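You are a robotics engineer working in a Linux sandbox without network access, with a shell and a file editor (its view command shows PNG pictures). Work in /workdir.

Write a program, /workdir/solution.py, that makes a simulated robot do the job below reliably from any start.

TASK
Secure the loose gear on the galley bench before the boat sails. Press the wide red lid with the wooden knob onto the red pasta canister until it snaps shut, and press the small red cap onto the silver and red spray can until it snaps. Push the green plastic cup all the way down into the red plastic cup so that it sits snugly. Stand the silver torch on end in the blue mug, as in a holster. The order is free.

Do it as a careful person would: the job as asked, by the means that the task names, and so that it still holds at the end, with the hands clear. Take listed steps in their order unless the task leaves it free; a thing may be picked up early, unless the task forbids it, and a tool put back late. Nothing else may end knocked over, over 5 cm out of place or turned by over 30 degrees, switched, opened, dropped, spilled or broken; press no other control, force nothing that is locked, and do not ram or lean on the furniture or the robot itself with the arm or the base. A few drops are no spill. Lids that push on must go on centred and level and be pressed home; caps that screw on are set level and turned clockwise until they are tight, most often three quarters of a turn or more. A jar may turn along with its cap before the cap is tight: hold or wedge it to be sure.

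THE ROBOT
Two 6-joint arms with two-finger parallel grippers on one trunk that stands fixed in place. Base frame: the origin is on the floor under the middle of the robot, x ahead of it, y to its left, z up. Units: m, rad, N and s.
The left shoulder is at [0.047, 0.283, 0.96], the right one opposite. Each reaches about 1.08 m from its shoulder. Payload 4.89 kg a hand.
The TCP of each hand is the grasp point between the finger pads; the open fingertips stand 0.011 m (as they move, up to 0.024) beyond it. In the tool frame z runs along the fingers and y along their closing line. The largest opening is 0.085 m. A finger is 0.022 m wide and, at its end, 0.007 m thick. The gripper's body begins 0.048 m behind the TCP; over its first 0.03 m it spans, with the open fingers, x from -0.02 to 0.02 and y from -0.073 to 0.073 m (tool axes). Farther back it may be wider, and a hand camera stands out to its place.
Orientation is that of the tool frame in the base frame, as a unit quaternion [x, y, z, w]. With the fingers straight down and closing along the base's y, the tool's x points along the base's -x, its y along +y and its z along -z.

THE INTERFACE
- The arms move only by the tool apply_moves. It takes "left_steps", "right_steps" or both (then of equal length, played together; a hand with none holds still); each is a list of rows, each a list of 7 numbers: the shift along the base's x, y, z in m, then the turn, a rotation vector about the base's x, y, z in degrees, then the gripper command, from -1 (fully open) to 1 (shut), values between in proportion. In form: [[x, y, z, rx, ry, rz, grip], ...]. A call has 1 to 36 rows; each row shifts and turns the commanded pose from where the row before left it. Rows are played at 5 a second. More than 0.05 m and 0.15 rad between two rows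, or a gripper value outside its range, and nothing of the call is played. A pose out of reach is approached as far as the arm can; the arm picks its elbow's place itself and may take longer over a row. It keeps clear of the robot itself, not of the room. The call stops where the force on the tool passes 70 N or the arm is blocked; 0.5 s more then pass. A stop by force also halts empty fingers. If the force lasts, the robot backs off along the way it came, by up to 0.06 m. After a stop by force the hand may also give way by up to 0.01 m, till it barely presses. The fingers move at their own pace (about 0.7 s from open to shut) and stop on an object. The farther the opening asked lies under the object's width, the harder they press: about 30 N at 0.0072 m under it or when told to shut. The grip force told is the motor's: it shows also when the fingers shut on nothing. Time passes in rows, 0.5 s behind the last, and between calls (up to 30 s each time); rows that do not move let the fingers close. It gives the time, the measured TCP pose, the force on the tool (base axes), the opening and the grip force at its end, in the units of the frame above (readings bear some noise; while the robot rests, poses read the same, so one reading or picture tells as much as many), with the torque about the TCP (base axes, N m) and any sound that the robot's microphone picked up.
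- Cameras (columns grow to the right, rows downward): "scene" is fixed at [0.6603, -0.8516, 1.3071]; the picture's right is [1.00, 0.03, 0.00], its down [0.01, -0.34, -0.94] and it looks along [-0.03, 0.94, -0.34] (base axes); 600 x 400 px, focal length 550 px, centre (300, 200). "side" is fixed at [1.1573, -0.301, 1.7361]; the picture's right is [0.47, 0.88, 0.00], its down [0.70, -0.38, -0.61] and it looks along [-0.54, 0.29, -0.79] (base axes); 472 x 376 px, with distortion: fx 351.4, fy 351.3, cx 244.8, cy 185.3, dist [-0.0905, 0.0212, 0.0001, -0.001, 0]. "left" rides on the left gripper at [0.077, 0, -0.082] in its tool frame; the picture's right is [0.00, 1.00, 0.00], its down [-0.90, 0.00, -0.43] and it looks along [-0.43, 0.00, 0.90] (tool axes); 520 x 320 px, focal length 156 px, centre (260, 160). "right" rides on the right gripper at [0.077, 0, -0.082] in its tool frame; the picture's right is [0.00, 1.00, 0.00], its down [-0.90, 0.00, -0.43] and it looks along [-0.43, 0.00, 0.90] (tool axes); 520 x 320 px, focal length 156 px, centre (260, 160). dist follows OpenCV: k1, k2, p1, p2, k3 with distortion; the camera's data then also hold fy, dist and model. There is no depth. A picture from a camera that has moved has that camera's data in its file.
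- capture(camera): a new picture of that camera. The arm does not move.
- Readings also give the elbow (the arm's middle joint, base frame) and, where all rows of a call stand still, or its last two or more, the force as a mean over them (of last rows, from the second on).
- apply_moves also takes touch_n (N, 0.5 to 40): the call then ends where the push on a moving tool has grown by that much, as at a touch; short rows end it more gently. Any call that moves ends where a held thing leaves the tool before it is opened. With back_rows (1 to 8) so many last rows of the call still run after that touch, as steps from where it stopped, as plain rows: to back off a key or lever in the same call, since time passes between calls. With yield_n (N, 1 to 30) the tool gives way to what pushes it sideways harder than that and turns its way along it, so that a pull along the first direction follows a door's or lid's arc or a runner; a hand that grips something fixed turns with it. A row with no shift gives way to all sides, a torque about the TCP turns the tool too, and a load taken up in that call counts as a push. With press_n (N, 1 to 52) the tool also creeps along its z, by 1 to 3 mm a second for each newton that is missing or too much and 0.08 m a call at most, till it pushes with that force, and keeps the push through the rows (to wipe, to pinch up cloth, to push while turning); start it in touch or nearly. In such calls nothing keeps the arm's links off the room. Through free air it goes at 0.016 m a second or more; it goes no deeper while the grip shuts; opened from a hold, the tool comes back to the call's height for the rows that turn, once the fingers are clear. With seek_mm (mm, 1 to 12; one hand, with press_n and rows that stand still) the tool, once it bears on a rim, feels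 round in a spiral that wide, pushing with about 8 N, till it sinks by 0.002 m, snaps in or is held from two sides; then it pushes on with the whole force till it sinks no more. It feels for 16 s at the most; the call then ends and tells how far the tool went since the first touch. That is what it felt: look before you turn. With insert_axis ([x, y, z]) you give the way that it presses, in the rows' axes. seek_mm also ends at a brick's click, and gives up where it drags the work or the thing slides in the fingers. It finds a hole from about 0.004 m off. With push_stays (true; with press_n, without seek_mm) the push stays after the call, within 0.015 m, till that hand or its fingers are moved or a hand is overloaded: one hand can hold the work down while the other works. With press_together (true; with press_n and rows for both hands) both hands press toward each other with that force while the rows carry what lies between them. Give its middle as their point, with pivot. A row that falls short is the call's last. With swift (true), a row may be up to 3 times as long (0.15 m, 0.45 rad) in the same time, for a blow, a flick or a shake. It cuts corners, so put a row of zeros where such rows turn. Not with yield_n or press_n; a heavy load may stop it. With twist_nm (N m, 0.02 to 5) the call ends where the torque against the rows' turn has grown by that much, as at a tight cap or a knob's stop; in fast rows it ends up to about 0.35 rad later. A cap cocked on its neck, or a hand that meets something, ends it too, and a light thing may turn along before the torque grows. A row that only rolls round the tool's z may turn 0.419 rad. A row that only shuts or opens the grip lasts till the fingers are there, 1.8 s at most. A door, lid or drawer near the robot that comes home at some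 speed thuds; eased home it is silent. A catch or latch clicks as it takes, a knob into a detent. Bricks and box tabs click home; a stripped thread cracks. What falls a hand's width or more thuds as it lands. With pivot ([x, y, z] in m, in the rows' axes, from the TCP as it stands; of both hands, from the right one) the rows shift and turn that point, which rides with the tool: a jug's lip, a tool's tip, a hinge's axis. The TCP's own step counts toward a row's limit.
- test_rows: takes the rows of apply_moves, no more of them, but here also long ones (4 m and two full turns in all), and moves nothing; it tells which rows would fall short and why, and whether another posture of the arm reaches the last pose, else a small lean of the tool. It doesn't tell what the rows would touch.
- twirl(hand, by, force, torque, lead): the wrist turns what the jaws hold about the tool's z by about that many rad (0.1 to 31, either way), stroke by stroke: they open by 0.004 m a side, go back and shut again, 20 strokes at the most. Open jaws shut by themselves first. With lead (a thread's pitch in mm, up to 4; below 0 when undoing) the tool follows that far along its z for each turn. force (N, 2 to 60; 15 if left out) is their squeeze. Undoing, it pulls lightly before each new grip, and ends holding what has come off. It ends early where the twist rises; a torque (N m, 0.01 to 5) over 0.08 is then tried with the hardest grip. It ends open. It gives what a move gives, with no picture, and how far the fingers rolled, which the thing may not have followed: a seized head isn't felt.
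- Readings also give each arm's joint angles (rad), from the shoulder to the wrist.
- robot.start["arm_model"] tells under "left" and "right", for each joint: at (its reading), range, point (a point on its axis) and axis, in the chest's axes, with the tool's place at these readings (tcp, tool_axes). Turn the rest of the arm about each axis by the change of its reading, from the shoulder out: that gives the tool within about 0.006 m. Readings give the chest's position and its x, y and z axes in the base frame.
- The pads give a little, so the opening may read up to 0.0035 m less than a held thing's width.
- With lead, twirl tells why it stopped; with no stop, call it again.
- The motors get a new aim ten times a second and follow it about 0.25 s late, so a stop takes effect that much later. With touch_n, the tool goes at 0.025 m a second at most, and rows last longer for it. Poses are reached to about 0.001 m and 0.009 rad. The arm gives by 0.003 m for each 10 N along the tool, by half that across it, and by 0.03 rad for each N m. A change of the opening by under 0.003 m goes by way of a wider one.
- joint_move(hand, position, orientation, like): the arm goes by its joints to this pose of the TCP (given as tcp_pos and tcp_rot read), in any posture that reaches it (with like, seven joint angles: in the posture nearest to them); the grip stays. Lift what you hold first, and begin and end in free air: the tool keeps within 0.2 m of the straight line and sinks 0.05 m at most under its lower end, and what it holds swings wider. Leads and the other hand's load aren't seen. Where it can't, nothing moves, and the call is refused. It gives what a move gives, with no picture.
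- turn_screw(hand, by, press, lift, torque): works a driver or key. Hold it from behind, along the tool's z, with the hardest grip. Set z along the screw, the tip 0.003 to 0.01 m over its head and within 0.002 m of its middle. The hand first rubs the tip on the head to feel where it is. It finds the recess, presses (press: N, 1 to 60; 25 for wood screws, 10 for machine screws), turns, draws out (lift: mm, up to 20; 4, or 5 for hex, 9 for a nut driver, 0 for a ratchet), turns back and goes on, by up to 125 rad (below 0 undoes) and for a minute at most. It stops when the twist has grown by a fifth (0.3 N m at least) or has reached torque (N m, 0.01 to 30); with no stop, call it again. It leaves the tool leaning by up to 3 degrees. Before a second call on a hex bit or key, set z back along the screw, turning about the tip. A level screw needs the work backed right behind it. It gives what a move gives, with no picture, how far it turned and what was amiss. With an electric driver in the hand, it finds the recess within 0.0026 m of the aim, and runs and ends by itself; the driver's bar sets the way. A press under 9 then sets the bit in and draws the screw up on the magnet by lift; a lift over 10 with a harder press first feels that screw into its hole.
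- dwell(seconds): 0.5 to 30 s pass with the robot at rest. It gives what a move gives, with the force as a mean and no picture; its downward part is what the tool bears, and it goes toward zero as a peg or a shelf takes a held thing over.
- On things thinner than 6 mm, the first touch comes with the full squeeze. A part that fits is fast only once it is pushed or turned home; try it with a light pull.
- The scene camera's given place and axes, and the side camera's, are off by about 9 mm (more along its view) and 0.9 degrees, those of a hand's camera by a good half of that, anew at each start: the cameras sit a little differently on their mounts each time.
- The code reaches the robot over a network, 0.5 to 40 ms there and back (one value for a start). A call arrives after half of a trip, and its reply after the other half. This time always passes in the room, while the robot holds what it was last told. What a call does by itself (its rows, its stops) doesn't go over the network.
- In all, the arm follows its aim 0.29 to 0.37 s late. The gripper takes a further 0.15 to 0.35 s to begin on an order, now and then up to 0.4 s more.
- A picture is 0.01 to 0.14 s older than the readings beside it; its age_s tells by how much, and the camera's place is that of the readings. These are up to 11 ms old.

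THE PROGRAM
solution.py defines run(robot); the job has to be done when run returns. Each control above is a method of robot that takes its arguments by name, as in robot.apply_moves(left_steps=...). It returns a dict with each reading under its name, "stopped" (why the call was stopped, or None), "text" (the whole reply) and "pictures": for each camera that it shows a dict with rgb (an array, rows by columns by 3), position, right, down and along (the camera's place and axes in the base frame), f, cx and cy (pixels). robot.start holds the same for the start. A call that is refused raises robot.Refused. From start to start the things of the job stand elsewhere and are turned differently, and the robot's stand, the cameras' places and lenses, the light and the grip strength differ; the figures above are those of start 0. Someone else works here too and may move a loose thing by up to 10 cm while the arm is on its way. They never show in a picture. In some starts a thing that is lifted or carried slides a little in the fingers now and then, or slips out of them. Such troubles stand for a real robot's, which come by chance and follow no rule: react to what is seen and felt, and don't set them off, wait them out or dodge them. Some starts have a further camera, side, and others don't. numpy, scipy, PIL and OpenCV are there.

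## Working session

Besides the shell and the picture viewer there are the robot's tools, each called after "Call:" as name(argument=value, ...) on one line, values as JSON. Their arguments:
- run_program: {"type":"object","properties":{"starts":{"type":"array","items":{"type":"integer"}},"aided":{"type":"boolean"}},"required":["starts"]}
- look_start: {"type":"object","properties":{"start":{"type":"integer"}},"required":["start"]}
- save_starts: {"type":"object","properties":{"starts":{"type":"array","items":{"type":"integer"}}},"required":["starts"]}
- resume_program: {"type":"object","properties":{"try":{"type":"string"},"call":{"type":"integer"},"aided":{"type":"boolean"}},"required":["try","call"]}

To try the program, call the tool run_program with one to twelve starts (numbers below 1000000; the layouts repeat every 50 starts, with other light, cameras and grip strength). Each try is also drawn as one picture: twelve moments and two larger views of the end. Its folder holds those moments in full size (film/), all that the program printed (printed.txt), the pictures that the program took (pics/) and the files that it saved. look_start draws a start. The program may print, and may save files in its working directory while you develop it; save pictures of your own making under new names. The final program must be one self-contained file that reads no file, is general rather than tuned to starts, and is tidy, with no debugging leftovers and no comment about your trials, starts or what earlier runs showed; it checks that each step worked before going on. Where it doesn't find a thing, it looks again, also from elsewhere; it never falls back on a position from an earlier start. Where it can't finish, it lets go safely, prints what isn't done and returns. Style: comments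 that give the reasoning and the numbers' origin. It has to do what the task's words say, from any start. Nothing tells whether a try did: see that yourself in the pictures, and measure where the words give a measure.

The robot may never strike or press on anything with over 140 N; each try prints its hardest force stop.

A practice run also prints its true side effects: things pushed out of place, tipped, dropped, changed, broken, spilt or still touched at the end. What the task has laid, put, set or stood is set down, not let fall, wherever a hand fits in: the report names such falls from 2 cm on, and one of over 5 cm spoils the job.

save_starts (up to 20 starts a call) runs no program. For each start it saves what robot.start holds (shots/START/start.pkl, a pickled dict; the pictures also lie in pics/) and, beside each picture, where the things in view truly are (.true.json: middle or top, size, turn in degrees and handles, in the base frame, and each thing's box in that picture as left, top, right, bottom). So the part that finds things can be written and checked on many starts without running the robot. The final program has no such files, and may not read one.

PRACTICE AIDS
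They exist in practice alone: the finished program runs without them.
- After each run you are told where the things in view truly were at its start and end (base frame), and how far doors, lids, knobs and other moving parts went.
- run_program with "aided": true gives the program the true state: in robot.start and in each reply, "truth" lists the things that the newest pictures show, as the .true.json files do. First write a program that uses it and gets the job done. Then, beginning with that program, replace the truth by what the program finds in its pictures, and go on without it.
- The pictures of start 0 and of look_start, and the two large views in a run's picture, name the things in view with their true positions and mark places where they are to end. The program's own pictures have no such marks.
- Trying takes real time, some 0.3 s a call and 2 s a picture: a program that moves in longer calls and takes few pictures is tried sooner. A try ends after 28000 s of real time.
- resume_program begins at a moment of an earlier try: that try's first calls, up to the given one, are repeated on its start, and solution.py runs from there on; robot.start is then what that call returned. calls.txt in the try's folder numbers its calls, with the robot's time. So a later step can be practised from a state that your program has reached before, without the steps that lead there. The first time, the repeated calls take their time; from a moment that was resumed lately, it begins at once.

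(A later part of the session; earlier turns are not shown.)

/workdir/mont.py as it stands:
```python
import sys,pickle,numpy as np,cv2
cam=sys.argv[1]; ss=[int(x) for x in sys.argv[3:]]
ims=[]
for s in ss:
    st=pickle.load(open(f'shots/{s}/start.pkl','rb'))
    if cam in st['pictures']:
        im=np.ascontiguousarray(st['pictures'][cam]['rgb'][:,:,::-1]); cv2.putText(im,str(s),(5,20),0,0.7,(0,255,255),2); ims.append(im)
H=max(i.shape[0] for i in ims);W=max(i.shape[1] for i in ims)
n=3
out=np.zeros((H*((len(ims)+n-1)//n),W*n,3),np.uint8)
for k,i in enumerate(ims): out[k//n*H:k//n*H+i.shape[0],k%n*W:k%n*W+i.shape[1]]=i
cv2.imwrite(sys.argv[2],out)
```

```bash
cd /workdir; cat > summ.py <<'E'
import json,glob,pickle,sys,collections
import numpy as np
allT=collections.defaultdict(list)
for s in sorted(int(x.split('/')[1]) for x in glob.glob('shots/*')):
    T=collections.defaultdict(dict)
    for f in glob.glob(f'shots/{s}/pics/*.true.json'):
        for t in json.load(open(f))['things']:
            if 'size' not in t: 
                T['?'+t['name']][0]=t; continue
            key=t['name']+str(t['size'][0])
            p=t.get('centre',t.get('top'))
            T[key][tuple(p)]=t
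    st=pickle.load(open(f'shots/{s}/start.pkl','rb'))
    line=f'{s:2d} {len(st["pictures"])} '
    for k in sorted(T):
        for p,t in T[k].items():
            allT[k].append(t)
            if k[0]=='?' : line+=f' {k}'; continue
            if k.startswith('mug blue'): continue
            line+=f' {k[:3]}({p[0]:.2f},{p[1]:.2f}'+(f',{t["yaw"]:.0f})' if k[:3] in('tor','ena') else ')')
    print(line)
for k,v in allT.items():
    if k[0]=='?': print(k,v[0]); continue
    P=np.array([t.get('centre',t.get('top')) for t in v]); print(k,len(v),P.min(0),P.max(0),set(tuple(t['size']) for t in v))
E
python3 summ.py
```

```text
 0 4  can(0.85,-0.20) ena(0.60,-0.14,108) lid(0.71,0.38) pen(0.60,0.39) pla(0.90,0.28) spa(0.83,0.04) tor(0.67,0.15,-22)
 1 4  can(0.83,-0.23) ena(0.63,-0.07,-69) lid(0.66,0.38) pen(0.63,0.29) pla(0.83,0.12) spa(0.79,-0.09) tor(0.58,0.12,-29)
 2 4  can(0.93,-0.25) ena(0.64,-0.06,-179) lid(0.66,0.38) lid(0.64,-0.36) pen(0.66,0.29) pla(0.94,0.17) spa(0.79,-0.18) tor(0.55,0.11,-84)
 3 4  can(0.83,-0.16) ena(0.68,-0.18,31) lid(0.71,0.38) lid(0.69,-0.36) pen(0.61,0.40) pla(0.87,0.22) pla(0.81,-0.03) spa(0.81,-0.03) tor(0.66,0.15,-10)
 4 4  can(0.84,-0.17) ena(0.71,-0.07,-85) lid(0.61,0.43) lid(0.59,-0.31) pen(0.53,0.26) pla(0.83,0.27) pla(0.71,0.10) spa(0.71,0.10) tor(0.51,-0.02,114)
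 5 4  can(0.89,-0.32) ena(0.63,-0.28,-7) lid(0.66,0.33) lid(0.64,-0.41) pen(0.59,0.19) pla(0.77,-0.18) pla(0.75,-0.05) spa(0.75,-0.05) tor(0.61,-0.02,-50)
 6 4  can(0.91,-0.27) ena(0.56,-0.19,-37) lid(0.66,0.38) pen(0.56,0.20) pla(0.80,0.29) spa(0.78,-0.10) tor(0.60,0.01,-138)
 7 4  ?dish cloth ?kitchen scale tare button can(0.81,-0.26) cer(0.90,-0.11) dis(0.73,0.47) ena(0.51,-0.23,176) lid(0.61,0.33) lid(0.59,-0.41) pen(0.55,0.18) pla(0.91,0.17) pla(0.70,-0.11) spa(0.70,-0.11) tor(0.50,0.01,-104)
 8 4  can(0.94,-0.31) lid(0.66,0.33) pen(0.56,0.35) pla(0.95,0.10) spa(0.75,-0.08) tor(0.61,0.03,1)
 9 4  can(0.92,-0.23) ket(0.78,-0.77) lid(0.66,0.43) pen(0.69,0.53) pla(0.79,0.28) spa(0.78,-0.02) tor(0.61,0.31,12)
10 4  ?dish cloth ?top drawer unit drawer can(0.70,-0.25) dis(0.73,0.47) ena(0.51,-0.16,-112) lid(0.61,0.33) pen(0.65,0.25) pla(0.74,0.10) spa(0.74,-0.09) tor(0.52,0.13,-121)
11 4  can(0.77,-0.24) dis(0.73,0.52) ena(0.59,-0.19,78) lid(0.61,0.38) lid(0.59,-0.36) pen(0.60,0.22) pla(0.78,0.17) pla(0.74,-0.06) spa(0.74,-0.06) tor(0.49,0.18,93)
12 4  can(0.95,-0.27) ena(0.67,-0.11,16) pen(0.76,0.21) pla(0.90,0.28) spa(0.80,-0.18) tor(0.63,0.17,102)
13 4  ?dish cloth can(0.87,-0.22) dis(0.73,0.57) ket(0.72,-0.77) lid(0.61,0.43) pen(0.49,0.47) pla(0.79,0.26) pla(0.76,0.07) spa(0.76,0.07) sto(0.72,-0.75) tor(0.53,0.22,176)
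14 4  can(0.83,-0.20) ena(0.64,-0.11,85) lid(0.66,0.43) lid(0.64,-0.31) pen(0.69,0.20) pla(0.78,0.23) spa(0.81,0.04) tor(0.55,0.02,84)
15 4  can(0.82,-0.22) dis(0.79,0.57) ena(0.56,-0.07,-93) lid(0.66,0.43) lid(0.64,-0.31) pen(0.69,0.23) pla(0.90,0.21) pla(0.76,-0.04) spa(0.76,-0.04) tor(0.61,0.13,-11)
16 4  can(0.76,-0.20) ena(0.57,-0.16,29) lid(0.61,0.43) lid(0.59,-0.31) pen(0.54,0.25) pla(0.90,0.22) spa(0.75,0.03) tor(0.55,0.07,-125)
17 4  can(0.83,-0.27) ena(0.58,-0.15,145) lid(0.59,-0.36) pen(0.60,0.49) pla(0.87,0.19) pla(0.74,-0.11) spa(0.74,-0.11) tor(0.55,0.01,138)
18 4  can(0.73,-0.25) ena(0.65,-0.06,172) lid(0.61,0.38) lid(0.59,-0.36) pen(0.66,0.20) pla(0.81,0.22) spa(0.84,-0.21) tor(0.54,0.17,114)
19 4  can(0.92,-0.27) ena(0.59,-0.18,154) pen(0.53,0.39) pla(0.78,0.14) spa(0.79,-0.21) tor(0.56,0.04,-67)
20 4  can(0.79,-0.15) ena(0.58,-0.16,-136) lid(0.66,0.43) lid(0.64,-0.31) pen(0.57,0.48) pla(0.77,0.03) spa(0.91,-0.16) tor(0.64,0.21,148)
21 4  can(0.70,-0.18) dis(0.73,0.52) ena(0.57,-0.19,-78) lid(0.61,0.38) lid(0.59,-0.36) pen(0.52,0.31) pla(0.86,0.10) pla(0.71,-0.05) spa(0.71,-0.05) tor(0.49,0.16,-108)
22 4  can(0.78,-0.29) ena(0.49,-0.26,-106) lid(0.61,0.33) lid(0.59,-0.41) pen(0.51,0.25) pla(0.84,0.21) pla(0.73,-0.13) spa(0.73,-0.13) tor(0.54,-0.03,40)
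23 4  can(0.83,-0.17) ena(0.56,-0.11,170) lid(0.64,-0.31) pen(0.55,0.27) pla(0.81,0.14) pla(0.76,-0.01) spa(0.76,-0.01) tor(0.60,0.05,-114)
24 4  can(0.73,-0.22) ena(0.55,-0.22,-95) lid(0.61,0.33) pen(0.54,0.15) pla(0.86,0.20) spa(0.72,-0.05) tor(0.53,0.01,-89)
25 4  can(0.83,-0.16) lid(0.66,0.43) pen(0.57,0.29) pla(0.79,0.29) spa(0.78,-0.01) tor(0.61,0.16,-32)
26 4  can(0.78,-0.19) ena(0.64,-0.27,3) lid(0.66,0.33) lid(0.64,-0.41) pen(0.61,0.15) pla(0.77,0.20) pla(0.76,-0.04) spa(0.76,-0.04) tor(0.55,-0.12,-129)
27 4  can(0.92,-0.17) ena(0.69,-0.04,96) lid(0.64,-0.31) pen(0.58,0.29) pla(0.89,0.19) spa(0.81,0.02) tor(0.56,0.14,29)
28 4  can(0.80,-0.23) ena(0.60,-0.17,-7) pen(0.71,0.18) pla(0.84,0.17) spa(0.76,-0.10) tor(0.56,0.02,2)
29 4  can(0.80,-0.26) ena(0.50,-0.10,-51) lid(0.61,0.38) lid(0.59,-0.36) pen(0.51,0.33) pla(0.78,0.17) pla(0.75,-0.11) spa(0.75,-0.11) tor(0.62,0.10,92)
30 4  can(0.77,-0.18) dis(0.79,0.47) ena(0.56,-0.23,14) lid(0.66,0.33) pen(0.55,0.20) pla(0.92,0.10) pla(0.76,-0.02) spa(0.76,-0.02) tor(0.59,-0.08,-32)
31 4  can(0.77,-0.13) ena(0.63,-0.10,5) lid(0.66,0.43) lid(0.64,-0.31) pen(0.66,0.14) pla(0.77,0.21) spa(0.81,0.02) tor(0.55,0.13,-72)
32 4  can(0.97,-0.28) pen(0.69,0.22) pla(0.85,0.25) spa(0.86,-0.00) tor(0.72,-0.01,59)
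33 4  can(0.91,-0.32) lid(0.71,0.33) pen(0.62,0.17) pla(0.89,0.02) spa(0.84,-0.12) tor(0.60,-0.05,-69)
34 4  can(0.78,-0.25) ena(0.51,-0.17,60) lid(0.61,0.38) lid(0.59,-0.36) pen(0.56,0.28) pla(0.84,0.13) pla(0.76,-0.01) spa(0.76,-0.01) tor(0.52,0.01,-69)
35 4  can(0.85,-0.16) ena(0.67,-0.14,119) pen(0.59,0.20) pla(1.00,0.19) spa(0.84,0.01) tor(0.71,0.14,-88)
36 4  can(0.81,-0.29) ena(0.58,-0.21,33) lid(0.66,0.38) pen(0.59,0.21) pla(0.95,0.09) pla(0.79,0.06) spa(0.79,0.06) tor(0.64,0.01,-37)
37 4  ?dish cloth can(0.73,-0.27) dis(0.73,0.47) ena(0.55,-0.23,-127) lid(0.61,0.33) lid(0.59,-0.41) pen(0.70,0.02) pla(0.79,0.23) pla(0.74,-0.14) spa(0.74,-0.14) tor(0.53,0.13,-8)
38 4  can(0.85,-0.22) ena(0.58,-0.07,74) lid(0.66,0.43) lid(0.64,-0.31) pen(0.61,0.22) pla(0.81,0.20) pla(0.80,-0.00) spa(0.80,-0.00) tor(0.59,0.09,-171)
39 4  can(0.76,-0.11) ena(0.56,-0.12,-8) lid(0.66,0.43) lid(0.64,-0.31) pen(0.55,0.36) pla(0.93,0.13) pla(0.87,-0.19) spa(0.87,-0.19) tor(0.56,0.12,117)
40 4  can(0.81,-0.16) dis(0.79,0.57) ena(0.54,-0.15,-85) lid(0.66,0.43) lid(0.64,-0.31) pen(0.56,0.24) pla(0.77,0.32) spa(0.80,0.00) tor(0.56,0.09,-61)
41 4  ?kitchen scale tare button can(0.83,-0.23) ena(0.61,-0.23,161) lid(0.66,0.38) lid(0.64,-0.36) pen(0.66,0.27) pla(0.81,0.14) pla(0.76,0.01) spa(0.76,0.01) tor(0.55,0.07,73)
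42 4  can(0.88,-0.23) ena(0.70,-0.19,-23) lid(0.66,0.38) lid(0.64,-0.36) pen(0.70,0.25) pla(0.84,0.26) spa(0.80,0.04) tor(0.57,0.12,-161)
43 4  can(0.85,-0.22) ena(0.59,-0.25,-179) lid(0.71,0.38) lid(0.69,-0.36) pen(0.59,0.29) pla(0.85,0.12) pla(0.82,-0.08) spa(0.82,-0.08) tor(0.59,-0.02,76)
44 4  can(0.79,-0.22) ena(0.56,-0.17,92) lid(0.66,0.38) lid(0.64,-0.36) pen(0.56,0.20) pla(0.92,0.23) pla(0.76,-0.05) spa(0.76,-0.05) tor(0.65,0.00,92)
45 4  can(0.83,-0.30) ena(0.51,-0.19,56) lid(0.59,-0.41) pen(0.62,0.00) pla(0.93,0.11) pla(0.74,-0.10) spa(0.74,-0.10) tor(0.49,0.21,-88)
46 4  can(0.93,-0.23) lid(0.66,0.38) lid(0.64,-0.36) pen(0.55,0.41) pla(0.79,0.12) spa(0.79,-0.06) tor(0.58,0.18,-87)
47 4  can(0.80,-0.20) ena(0.61,-0.23,171) lid(0.66,0.38) lid(0.64,-0.36) pen(0.70,0.22) pla(0.88,0.10) pla(0.76,0.05) spa(0.76,0.05) tor(0.59,0.16,75)
48 4  can(0.77,-0.18) ena(0.55,-0.15,92) lid(0.66,0.33) pen(0.55,0.20) pla(0.81,0.18) spa(0.79,-0.05) tor(0.61,0.04,-125)
49 4  can(0.85,-0.25) ena(0.56,-0.15,65) pen(0.53,0.24) pla(0.87,0.24) spa(0.80,-0.14) tor(0.60,0.12,164)
canister0.106 50 [ 0.701 -0.321  0.927] [ 0.975 -0.113  0.927] {(0.106, 0.106, 0.135)}
enamel mug0.118 43 [ 0.494 -0.28   0.9  ] [ 0.708 -0.036  0.9  ] {(0.118, 0.086, 0.08)}
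lid0.066 40 [0.61  0.33  0.883] [0.71  0.43  0.883] {(0.066, 0.066, 0.046)}
mug blue0.057 48 [ 0.492 -0.278  0.864] [ 0.789 -0.055  0.864] {(0.057, 0.057)}
penetrating oil can0.066 50 [0.49  0.002 0.941] [0.763 0.534 0.941] {(0.066, 0.066, 0.162)}
plastic cup0.074 74 [ 0.701 -0.189  0.91 ] [1.002 0.319 0.911] {(0.074, 0.072, 0.1)}
spare beaker0.039 50 [ 0.701 -0.214  0.864] [0.913 0.099 0.864] {(0.039, 0.039)}
torch0.167 50 [ 0.49  -0.122  0.882] [0.719 0.311 0.882] {(0.167, 0.044, 0.044)}
lid0.112 31 [ 0.59  -0.41   0.882] [ 0.69  -0.31   0.882] {(0.112, 0.112, 0.044)}
?dish cloth {'name': 'dish cloth', 'centre': [0.84, 0.181, 0.862], 'corners': [[0.959, 0.067, 0.861], [0.959, 0.291, 0.861], [0.723, 0.3, 0.863], [0.723, 0.064, 0.861]], 'top_z': 0.881, 'box': [220, 185, 297, 243]}
?kitchen scale tare button {'name': 'kitchen scale tare button', 'centre': [0.754, -0.55, 0.879], 'handles': [[0.754, -0.55, 0.881]], 'moves': 'slides', 'axis': [0.0, 0.0, -1.0], 'now': -0.0, 'shut_open': [0.0, 0.002], 'box': [17, 195, 25, 200]}
cereal bowl0.15 1 [ 0.9   -0.11   0.894] [ 0.9   -0.11   0.894] {(0.15, 0.148, 0.068)}
dish brush0.25 9 [0.735 0.47  0.88 ] [0.785 0.57  0.88 ] {(0.25, 0.05, 0.039)}
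kettle lid0.098 2 [ 0.725 -0.767  1.045] [ 0.775 -0.767  1.045] {(0.098, 0.098, 0.037)}
?top drawer unit drawer {'name': 'top drawer unit drawer', 'centre': [0.689, 0.405, 0.743], 'handles': [[0.456, 0.405, 0.759]], 'moves': 'slides', 'axis': [-1.0, 0.0, 0.0], 'now': 0.0, 'shut_open': [0.0, 0.475]}
stove kettle0.232 1 [ 0.725 -0.75   1.02 ] [ 0.725 -0.75   1.02 ] {(0.232, 0.199, 0.224)}
```

```bash
cd /workdir; python3 -c "
import pickle,numpy as np
np.set_printoptions(precision=4,suppress=True,linewidth=200)
from scipy.spatial.transform import Rotation as R
rows=[];lens=set()
for s in range(50):
    st=pickle.load(open(f'shots/{s}/start.pkl','rb'))
    for h in('left','right'):
        p=st['pictures'][h]; Rt=R.from_quat(st[h+'_tcp_rot']).as_matrix()
        rows.append(np.r_[st[h+'_tcp_pos'],st[h+'_tcp_rot'],Rt.T@(p['position']-st[h+'_tcp_pos']),Rt.T@p['along']])
        lens.add((h,p['f'],p['cx'],p['cy'],p['rgb'].shape,'dist' in p))
    if s<12: print(s,[(c,st['pictures'][c]['position'],st['pictures'][c]['f'],st['pictures'][c]['rgb'].shape[:2],st['pictures'][c].get('model')) for c in('side',)])
rows=np.array(rows)
for k in(0,1): print(rows[k::2].min(0));print(rows[k::2].max(0))
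print(lens)
"; python3 mont.py right v/right_a.png 12 13 14 15 16 17 18 19 20 21 22 23
```

```text
0 [('side', array([ 1.1573, -0.301 ,  1.7361]), 351.4, (376, 472), 'radial')]
1 [('side', array([ 1.108 , -0.2889,  1.7515]), 369.0, (376, 472), 'radial')]
2 [('side', array([ 0.7726, -0.5998,  1.7487]), 343.1, (376, 472), 'radial')]
3 [('side', array([ 1.1144, -0.3743,  1.7474]), 382.3, (376, 472), 'radial')]
4 [('side', array([ 0.7682, -0.6344,  1.6651]), 378.2, (376, 472), 'radial')]
5 [('side', array([ 1.0524, -0.705 ,  2.0421]), 407.6, (376, 472), 'radial')]
6 [('side', array([ 1.0925, -0.6562,  1.5321]), 346.0, (376, 472), 'radial')]
7 [('side', array([ 0.9977, -1.0303,  1.7089]), 475.1, (376, 472), 'radial')]
8 [('side', array([ 0.7388, -0.7494,  1.8952]), 393.0, (376, 472), 'radial')]
9 [('side', array([ 0.747 , -0.7215,  1.8164]), 392.2, (376, 472), 'radial')]
10 [('side', array([ 0.9751, -0.3959,  1.706 ]), 380.0, (376, 472), 'radial')]
11 [('side', array([ 0.8578, -0.6601,  1.5879]), 380.3, (376, 472), 'radial')]
[ 0.3729  0.1071  1.1532  0.      1.      0.      0.      0.0753 -0.0011 -0.082  -0.4322 -0.0016  0.9018]
[ 0.6025  0.3545  1.2588  0.      1.      0.      0.      0.078   0.0012 -0.0793 -0.4278  0.0022  0.9039]
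[ 0.363  -0.6448  1.1538  0.      1.      0.      0.      0.0751 -0.0006 -0.0817 -0.4326 -0.0014  0.9016]
[ 0.5856 -0.1053  1.2595  0.      1.      0.      0.001   0.0776  0.0007 -0.0786 -0.4278  0.0027  0.9039]
{('right', 156.4, 260.0, 160.0, (320, 520, 3), False), ('left', 156.4, 260.0, 160.0, (320, 520, 3), False)}
```

View /workdir/v/right_a.png

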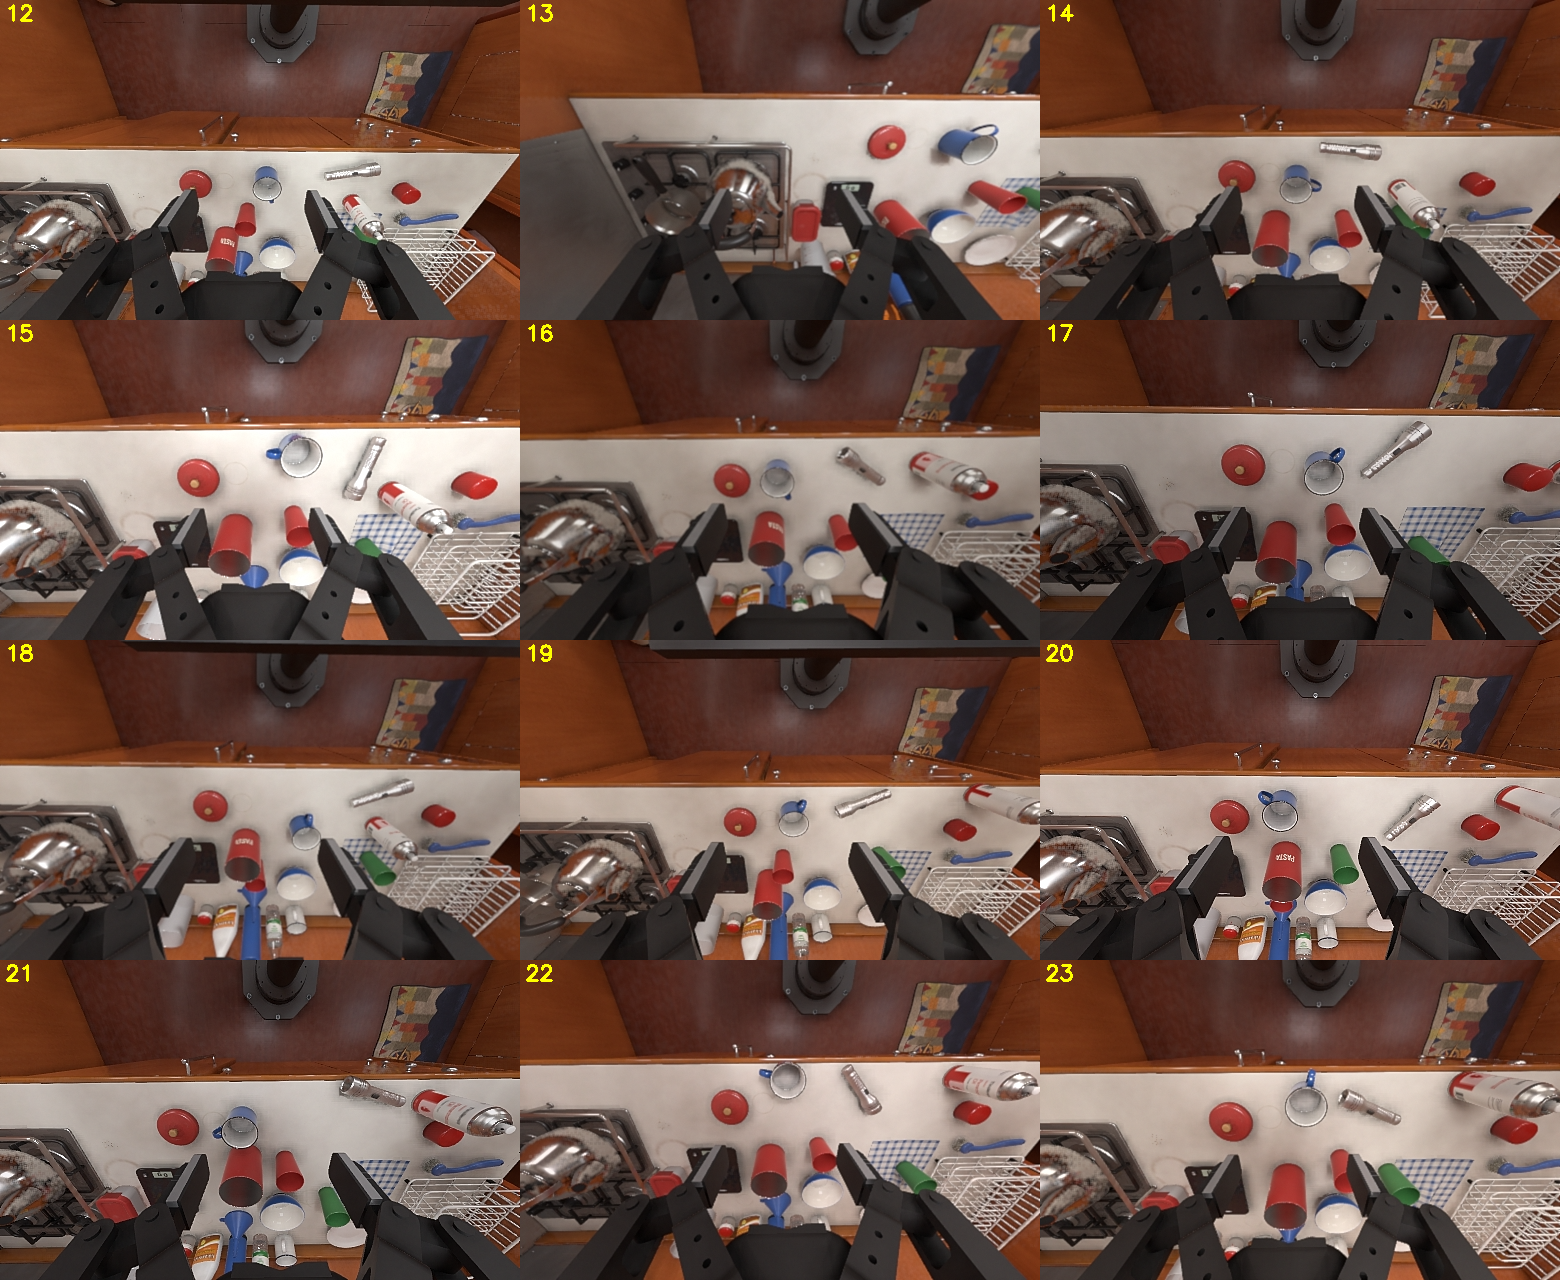

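```bash
cd /workdir; mkdir -p dev; cat > dev/base.py <<'E'
import numpy as np, pickle, time
from scipy.spatial.transform import Rotation as Rot
np.set_printoptions(precision=4,suppress=True,linewidth=200)
def toolR(azim,tilt,roll=0.0):
    """fingers lean by tilt toward azimuth; roll=0 has the camera on the near(-azim) side"""
    R0=np.array([[-1,0,0],[0,1,0],[0,0,-1.]])
    return Rot.from_euler('z',azim).as_matrix()@Rot.from_euler('y',-tilt).as_matrix()@R0@Rot.from_euler('z',roll).as_matrix()
class X:
    def __init__(s,robot):
        s.r=robot; s.last=robot.start; s.grip={'left':-1,'right':-1}; s.log=[]
        s.cmd={h:s.pose(h) for h in('left','right')}
    def pose(s,h): return np.array(s.last[h+'_tcp_pos']),Rot.from_quat(s.last[h+'_tcp_rot']).as_matrix()
    def rows(s,h,p,R,step=0.04,ang=0.14):
        p0,R0=s.pose(h); d=np.array(p)-p0; rv=Rot.from_matrix(R@R0.T).as_rotvec()
        n=int(max(1,np.ceil(np.linalg.norm(d)/step),np.ceil(np.linalg.norm(rv)/ang)))
        return [list(d/n)+list(np.degrees(rv/n))+[s.grip[h]] for _ in range(n)]
    def call(s,h,rows,tag='',**kw):
        t=time.time()
        s.last=s.r.apply_moves(**{h+'_steps':rows},**kw)
        L=s.last
        print(tag,h,'t',L['clock'],'p',L[h+'_tcp_pos'],'F',L[h+'_wrist_force'],'T',L[h+'_ft_torque'],'w',L[h+'_gripper_width'],L[h+'_grasp_force'],'stop',L['stopped'],{k:v for k,v in L.items() if 'sound' in k or 'hear' in k},'rt %.1f'%(time.time()-t))
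        return L
    def move(s,h,p,R=None,step=0.04,tag='',**kw):
        if R is None: R=s.pose(h)[1]
        rows=s.rows(h,p,R,step)
        for i in range(0,len(rows),36): s.call(h,rows[i:i+36],tag,**kw)
        return s.last
    def setgrip(s,h,g):
        s.grip[h]=g; return s.call(h,[[0,0,0,0,0,0,g]],'grip')
    def snap(s,cam,tag):
        t=time.time(); L=s.r.capture(camera=cam); s.last=L
        s.log.append(dict(tag=tag,cam=cam,pic=dict(L['pictures'][cam]),read={k:v for k,v in L.items() if k!='pictures'}))
        return L
    def save(s,name='log.pkl'): pickle.dump(s.log,open(name,'wb'))
def thing(truth,name,size=None):
    return [t for t in truth if t['name']==name and (size is None or abs(t['size'][0]-size)<0.003)]
E
cat dev/base.py > solution.py; cat >> solution.py <<'E'
def run(robot):
    x=X(robot)
    print([k for k in robot.start], robot.start['truth'])
    print([m for m in dir(robot) if not m.startswith('_')])
    L=x.move('right',[0.70,-0.3,1.2],toolR(0,0))
    print(L['text']); print(list(L), list(L['pictures']))
    L=x.snap('right','a'); print(L['text']); print(list(L), list(L['pictures']))
    L=x.move('left',[0.70,0.28,1.2],toolR(0,0)); x.snap('left','a')
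    x.move('right',[0.72,-0.36,1.0],toolR(0,0)); x.snap('right','lid')
    x.move('right',[0.72,-0.36,1.1],toolR(0,0))
    x.move('right',[0.85,-0.16,1.08],toolR(0,0.3)); x.snap('right','canister')
    x.move('right',[0.85,-0.03,1.08],toolR(0,0.4)); x.snap('right','redcup')
    x.move('right',[0.74,-0.18,1.06],toolR(0,0)); x.snap('right','mug')
    x.move('right',[0.6,-0.3,1.2],toolR(0,0))
    x.move('left',[0.67,0.4,1.08],toolR(0,0)); x.snap('left','can')
    x.move('left',[0.78,0.38,1.06],toolR(0,0)); x.snap('left','cap')
    x.move('left',[0.87,0.22,1.04],toolR(0,0.3)); x.snap('left','green')
    x.move('left',[0.72,0.15,1.04],toolR(0,0));
    x.move('left',[0.70,0.15,0.96],toolR(0,0)); x.snap('left','torch')
    x.move('left',[0.70,0.15,1.2],toolR(0,0))
    x.setgrip('left',1); x.snap('left','shut')
    x.save()
E
```

```text
(no output)
```

Call:
run_program(starts=[3], aided=true)

```text
start 3: the program crashed; ended at 2 s after 2 calls; force stops 0; side effects: none; picture: runs/004_start3/film.png
truly, at the start (base frame, m): canister middle [0.834, -0.16, 0.927], turned -169.0 degrees; penetrating oil can middle [0.61, 0.397, 0.941], turned 4.0 degrees; plastic cup middle [0.873, 0.219, 0.911], turned 19.0 degrees; spare beaker top [0.813, -0.027, 0.864], turned -96.0 degrees; torch middle [0.655, 0.15, 0.882], turned -10.0 degrees; mug blue top [0.667, -0.189, 0.864], turned 31.0 degrees; enamel mug middle [0.68, -0.181, 0.9], turned 31.0 degrees; lid middle [0.69, -0.36, 0.882], turned -90.0 degrees; plastic cup middle [0.813, -0.027, 0.91], turned -96.0 degrees; lid middle [0.71, 0.38, 0.883], turned -90.0 degrees
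truly, at the end (base frame, m): canister middle [0.834, -0.16, 0.927], turned -169.0 degrees; penetrating oil can middle [0.61, 0.397, 0.941], turned 4.0 degrees; plastic cup middle [0.873, 0.219, 0.911], turned 19.0 degrees; spare beaker top [0.813, -0.027, 0.864], turned -96.0 degrees; torch middle [0.655, 0.15, 0.882], turned -10.0 degrees; mug blue top [0.667, -0.189, 0.864], turned 31.0 degrees; lid middle [0.69, -0.36, 0.882], turned -90.0 degrees; enamel mug middle [0.68, -0.181, 0.9], turned 31.0 degrees; kitchen scale tare button middle [0.854, -0.5, 0.879], slid to -0.0 (shut 0.0, open 0.002); lid middle [0.71, 0.38, 0.883], turned -90.0 degrees; plastic cup middle [0.813, -0.027, 0.91], turned -96.0 degrees; kitchen scale middle [0.94, -0.445, 0.869], turned -90.0 degrees
truly, parts that move: kitchen scale tare button slides from 0 (shut) to 2 (open) mm: -0 at the start, -0 to -0 on the way, -0 at the end
: 'plastic cup', 'centre': [0.813, -0.027, 0.91], 'size': [0.074, 0.072, 0.1], 'yaw': -96.0, 'tilt': 0, 'foot_top_z': [0.86, 0.96]}, {'name': 'lid', 'centre': [0.71, 0.38, 0.883], 'size': [0.066, 0.066, 0.046], 'yaw': -90.0, 'tilt': 0, 'foot_top_z': [0.86, 0.905]}]
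['Refused', 'start']
 right t 1.9 p [0.6995, -0.2992, 1.1975] F [0.6, -0.3, -1.0] T [0.01, 0.02, 0.0] w 0.0854 0.1 stop None {} rt 2.2
clock: 1.9
left_tcp_pos: [0.5077, 0.2376, 1.2167]
left_tcp_rot: [0.0, 1.0, 0.0, 0.0]
left_wrist_force: [0.6, -0.3, 0.1]
left_ft_torque: [0.02, -0.04, -0.01]
left_gripper_width: 0.085
left_grasp_force: 0.1
left_joint angles: [0.106, -0.047, 0.0, 1.428, 1.381, 1.571, 0.106]
left_elbow: [0.038, 0.4142, 1.3838]
right_tcp_pos: [0.6995, -0.2992, 1.1975]
right_tcp_rot: [0.0, 1.0, 0.001, -0.001]
right_wrist_force: [0.6, -0.3, -1.0]
right_ft_torque: [0.01, 0.02, 0.0]
right_gripper_width: 0.0854
right_grasp_force: 0.1
right_joint angles: [-0.021, 0.372, 0.0, 0.986, 1.354, 1.569, -0.023]
right_elbow: [0.2146, -0.4181, 1.3562]
right joints allow a turn about the tool's z of: [2.967, -2.967]
chest position: [-0.0001, 0.0001, 0.9601]
chest axes: [[1.0, 0.0, 0.0001], [0.0, 1.0, -0.0002], [-0.0001, 0.0002, 1.0]]
['stopped', 'text', 'clock', 'left_tcp_pos', 'left_tcp_rot', 'left_wrist_force', 'left_ft_torque', 'left_gripper_width', 'left_grasp_force', 'left_joint angles', 'left_elbow', 'right_tcp_pos', 'right_tcp_rot', 'right_wrist_force', 'right_ft_torque', 'right_gripper_width', 'right_grasp_force', 'right_joint angles', 'right_elbow', "right joints allow a turn about the tool's z of", 'chest position', 'chest axes', 'truth', 'pictures'] []
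taken
['stopped', 'text', 'taken', 'truth', 'pictures'] ['right']
Traceback (most recent call last):
  File "solution.py", line 44, in run
    L=x.move('left',[0.70,0.28,1.2],toolR(0,0)); x.snap('left','a')
  File "solution.py", line 25, in move
    rows=s.rows(h,p,R,step)
  File "solution.py", line 14, in rows
    p0,R0=s.pose(h); d=np.array(p)-p0; rv=Rot.from_matrix(R@R0.T).as_rotvec()
          ~~~~~~^^^
  File "solution.py", line 12, in pose
    def pose(s,h): return np.array(s.last[h+'_tcp_pos']),Rot.from_quat(s.last[h+'_tcp_rot']).as_matrix()
                                   ~~~~~~^^^^^^^^^^^^^^
KeyError: 'left_tcp_pos'
```

```bash
cd /workdir; python3 - <<'E'
for f in('dev/base.py','solution.py'):
    s=open(f).read()
    s=s.replace("L=s.r.capture(camera=cam); s.last=L","L=s.r.capture(camera=cam); s.truth=L.get('truth')")
    s=s.replace("read={k:v for k,v in L.items() if k!='pictures'}","truth=s.truth,read={k:v for k,v in s.last.items() if k!='pictures'}")
    s=s.replace("    print([k for k in robot.start], robot.start['truth'])\n","").replace("    print(L['text']); print(list(L), list(L['pictures']))\n","")
    open(f,'w').write(s)
E
```

```text
(no output)
```

Call:
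run_program(starts=[3], aided=true)

```text
start 3: the program ran to its end; ended at 24 s after 26 calls; force stops 0; side effects: none; picture: runs/005_start3/film.png
truly, at the start (base frame, m): canister middle [0.834, -0.16, 0.927], turned -169.0 degrees; penetrating oil can middle [0.61, 0.397, 0.941], turned 4.0 degrees; plastic cup middle [0.873, 0.219, 0.911], turned 19.0 degrees; spare beaker top [0.813, -0.027, 0.864], turned -96.0 degrees; torch middle [0.655, 0.15, 0.882], turned -10.0 degrees; mug blue top [0.667, -0.189, 0.864], turned 31.0 degrees; enamel mug middle [0.68, -0.181, 0.9], turned 31.0 degrees; lid middle [0.69, -0.36, 0.882], turned -90.0 degrees; plastic cup middle [0.813, -0.027, 0.91], turned -96.0 degrees; lid middle [0.71, 0.38, 0.883], turned -90.0 degrees
truly, at the end (base frame, m): canister middle [0.834, -0.16, 0.927], turned -169.0 degrees; penetrating oil can middle [0.61, 0.397, 0.941], turned 4.0 degrees; plastic cup middle [0.873, 0.219, 0.911], turned 19.0 degrees; spare beaker top [0.813, -0.027, 0.864], turned -96.0 degrees; torch middle [0.655, 0.15, 0.882], turned -10.0 degrees; mug blue top [0.667, -0.189, 0.864], turned 31.0 degrees; enamel mug middle [0.68, -0.181, 0.9], turned 31.0 degrees; lid middle [0.69, -0.36, 0.882], turned -90.0 degrees; plastic cup middle [0.813, -0.027, 0.91], turned -96.0 degrees; lid middle [0.71, 0.38, 0.883], turned -90.0 degrees; dish cloth middle [0.94, 0.231, 0.862]
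truly, parts that move: kitchen scale tare button slides from 0 (shut) to 2 (open) mm: -0 at the start, -0 to -0 on the way, -0 at the end
['Refused', 'start']
 right t 1.9 p [0.6989, -0.299, 1.1975] F [0.5, -0.4, -0.9] T [0.02, 0.0, 0.0] w 0.0854 0.1 stop None {} rt 2.3
taken
['stopped', 'text', 'taken', 'truth', 'pictures'] ['right']
 left t 3.5 p [0.6993, 0.2841, 1.1987] F [1.4, 0.1, 0.1] T [0.01, 0.01, 0.01] w 0.085 0.1 stop None {} rt 1.9
 right t 5.4 p [0.7178, -0.3609, 1.0002] F [0.6, -0.2, -0.8] T [0.05, -0.01, -0.04] w 0.0854 0.0 stop None {} rt 2.3
 right t 6.6 p [0.7213, -0.3606, 1.1021] F [-0.4, 0.3, 0.2] T [0.0, 0.02, 0.01] w 0.0854 0.0 stop None {} rt 1.4
 right t 8.4 p [0.847, -0.1564, 1.0813] F [-0.5, -0.5, 1.1] T [-0.02, 0.02, 0.01] w 0.0854 0.1 stop None {} rt 2.1
 right t 9.8 p [0.8517, -0.035, 1.08] F [-0.5, -0.8, -0.1] T [0.03, 0.01, 0.01] w 0.0854 0.0 stop None {} rt 2.2
 right t 11.4 p [0.7427, -0.1782, 1.0569] F [0.5, -0.4, 0.3] T [0.04, 0.05, 0.03] w 0.0854 0.1 stop None {} rt 2.1
 right t 13.3 p [0.5987, -0.3013, 1.2055] F [0.1, 0.2, -0.6] T [0.0, -0.02, 0.03] w 0.0854 0.1 stop None {} rt 2.5
 left t 14.8 p [0.6705, 0.3952, 1.0821] F [-0.9, 0.3, 0.3] T [0.01, -0.01, 0.01] w 0.085 0.0 stop None {} rt 1.9
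 left t 16.1 p [0.7768, 0.3791, 1.0621] F [-0.4, -0.8, 0.3] T [-0.01, 0.02, -0.01] w 0.085 0.1 stop None {} rt 1.5
 left t 17.7 p [0.8723, 0.2195, 1.0396] F [0.3, 0.3, -0.8] T [0.0, 0.01, -0.01] w 0.085 0.0 stop None {} rt 2.0
 left t 19.3 p [0.722, 0.151, 1.0369] F [0.0, 0.3, 0.2] T [0.01, 0.0, 0.01] w 0.085 0.0 stop None {} rt 1.9
 left t 20.4 p [0.7022, 0.1521, 0.962] F [0.2, -0.1, 0.0] T [0.02, 0.03, 0.01] w 0.085 0.1 stop None {} rt 1.3
 left t 22.2 p [0.6975, 0.1499, 1.2025] F [0.5, 0.4, -0.2] T [0.01, 0.01, 0.01] w 0.085 0.1 stop None {} rt 2.3
grip left t 24.4 p [0.6977, 0.1498, 1.2023] F [0.6, 0.5, 0.0] T [0.0, 0.01, 0.02] w 0.0 16.0 stop None {} rt 2.7
```

```bash
cd /workdir; ls runs/005_start3 runs/005_start3/pics; cat runs/005_start3/calls.txt | cut -c1-200 | head -10; python3 -c "
import pickle,numpy as np,cv2
from scipy.spatial.transform import Rotation as R
np.set_printoptions(precision=4,suppress=True,linewidth=200)
L=pickle.load(open('runs/005_start3/log.pkl','rb'))
ims=[]
for e in L:
    h=e['cam'];p=e['pic'];Rt=R.from_quat(e['read'][h+'_tcp_rot']).as_matrix()
    print(e['tag'],p['age_s'],Rt.T@(p['position']-e['read'][h+'_tcp_pos']),Rt.T@p['along'],Rt.T@p['right'])
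    ims.append(cv2.resize(p['rgb'][:,:,::-1],None,fx=1.8,fy=1.8,interpolation=cv2.INTER_CUBIC))
for k in(0,1):
    a=(ims+[ims[0]*0])[6*k:6*k+6]
    cv2.imwrite(f'v/e{k}.png',np.vstack([np.hstack(a[i:i+2]) for i in(0,2,4)]))
"
```

```text
runs/005_start3:
calls.txt
film
film.png
log.pkl
pics
printed.txt
solution.py

runs/005_start3/pics:
000_left.json
000_left.png
000_right.json
000_right.png
000_scene.json
000_scene.png
000_side.json
000_side.png
002_right.json
002_right.png
004_left.json
004_left.png
007_right.json
007_right.png
010_right.json
010_right.png
012_right.json
012_right.png
015_right.json
015_right.png
018_left.json
018_left.png
020_left.json
020_left.png
023_left.json
023_left.png
026_left.json
026_left.png
030_left.json
030_left.png
1 1.9 s apply_moves
2 1.9 s capture
3 3.5 s apply_moves
4 3.5 s capture
5 5.4 s apply_moves
6 5.4 s capture
7 6.6 s apply_moves
8 8.4 s apply_moves
9 8.4 s capture
10 9.8 s apply_moves
a 0.031 [ 0.0772 -0.0004 -0.0811] [-0.431  -0.0013  0.9023] [-0.0006  1.      0.0013]
a 0.043 [ 0.0773  0.0005 -0.0816] [-0.43   -0.0023  0.9028] [-0.0014  1.      0.0019]
lid 0.021 [ 0.077  -0.0004 -0.0813] [-0.4297 -0.0007  0.9029] [-0.0011  1.      0.0002]
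canister 0.02 [ 0.0771 -0.0006 -0.0814] [-0.4303  0.0002  0.9027] [0.0011 1.     0.0004]
redcup 0.024 [ 0.0772 -0.0005 -0.0816] [-0.4307 -0.0009  0.9025] [-0.0014  1.      0.0004]
mug 0.028 [ 0.077  -0.     -0.0813] [-0.4306 -0.0021  0.9025] [-0.0022  0.9999  0.0013]
can 0.023 [ 0.0773  0.0003 -0.0815] [-0.4308 -0.0018  0.9025] [-0.0013  1.      0.0014]
cap 0.029 [ 0.0775  0.0006 -0.0816] [-0.4315 -0.0026  0.9021] [-0.0014  1.      0.0023]
green 0.023 [ 0.0773  0.0006 -0.082 ] [-0.4302 -0.002   0.9027] [0.0005 1.     0.0024]
torch 0.039 [ 0.0771  0.0006 -0.0815] [-0.4299 -0.0018  0.9029] [-0.0004  1.      0.0017]
shut 0.034 [ 0.0774  0.0007 -0.0815] [-0.4301 -0.0003  0.9027] [-0.0015  1.     -0.0003]
```

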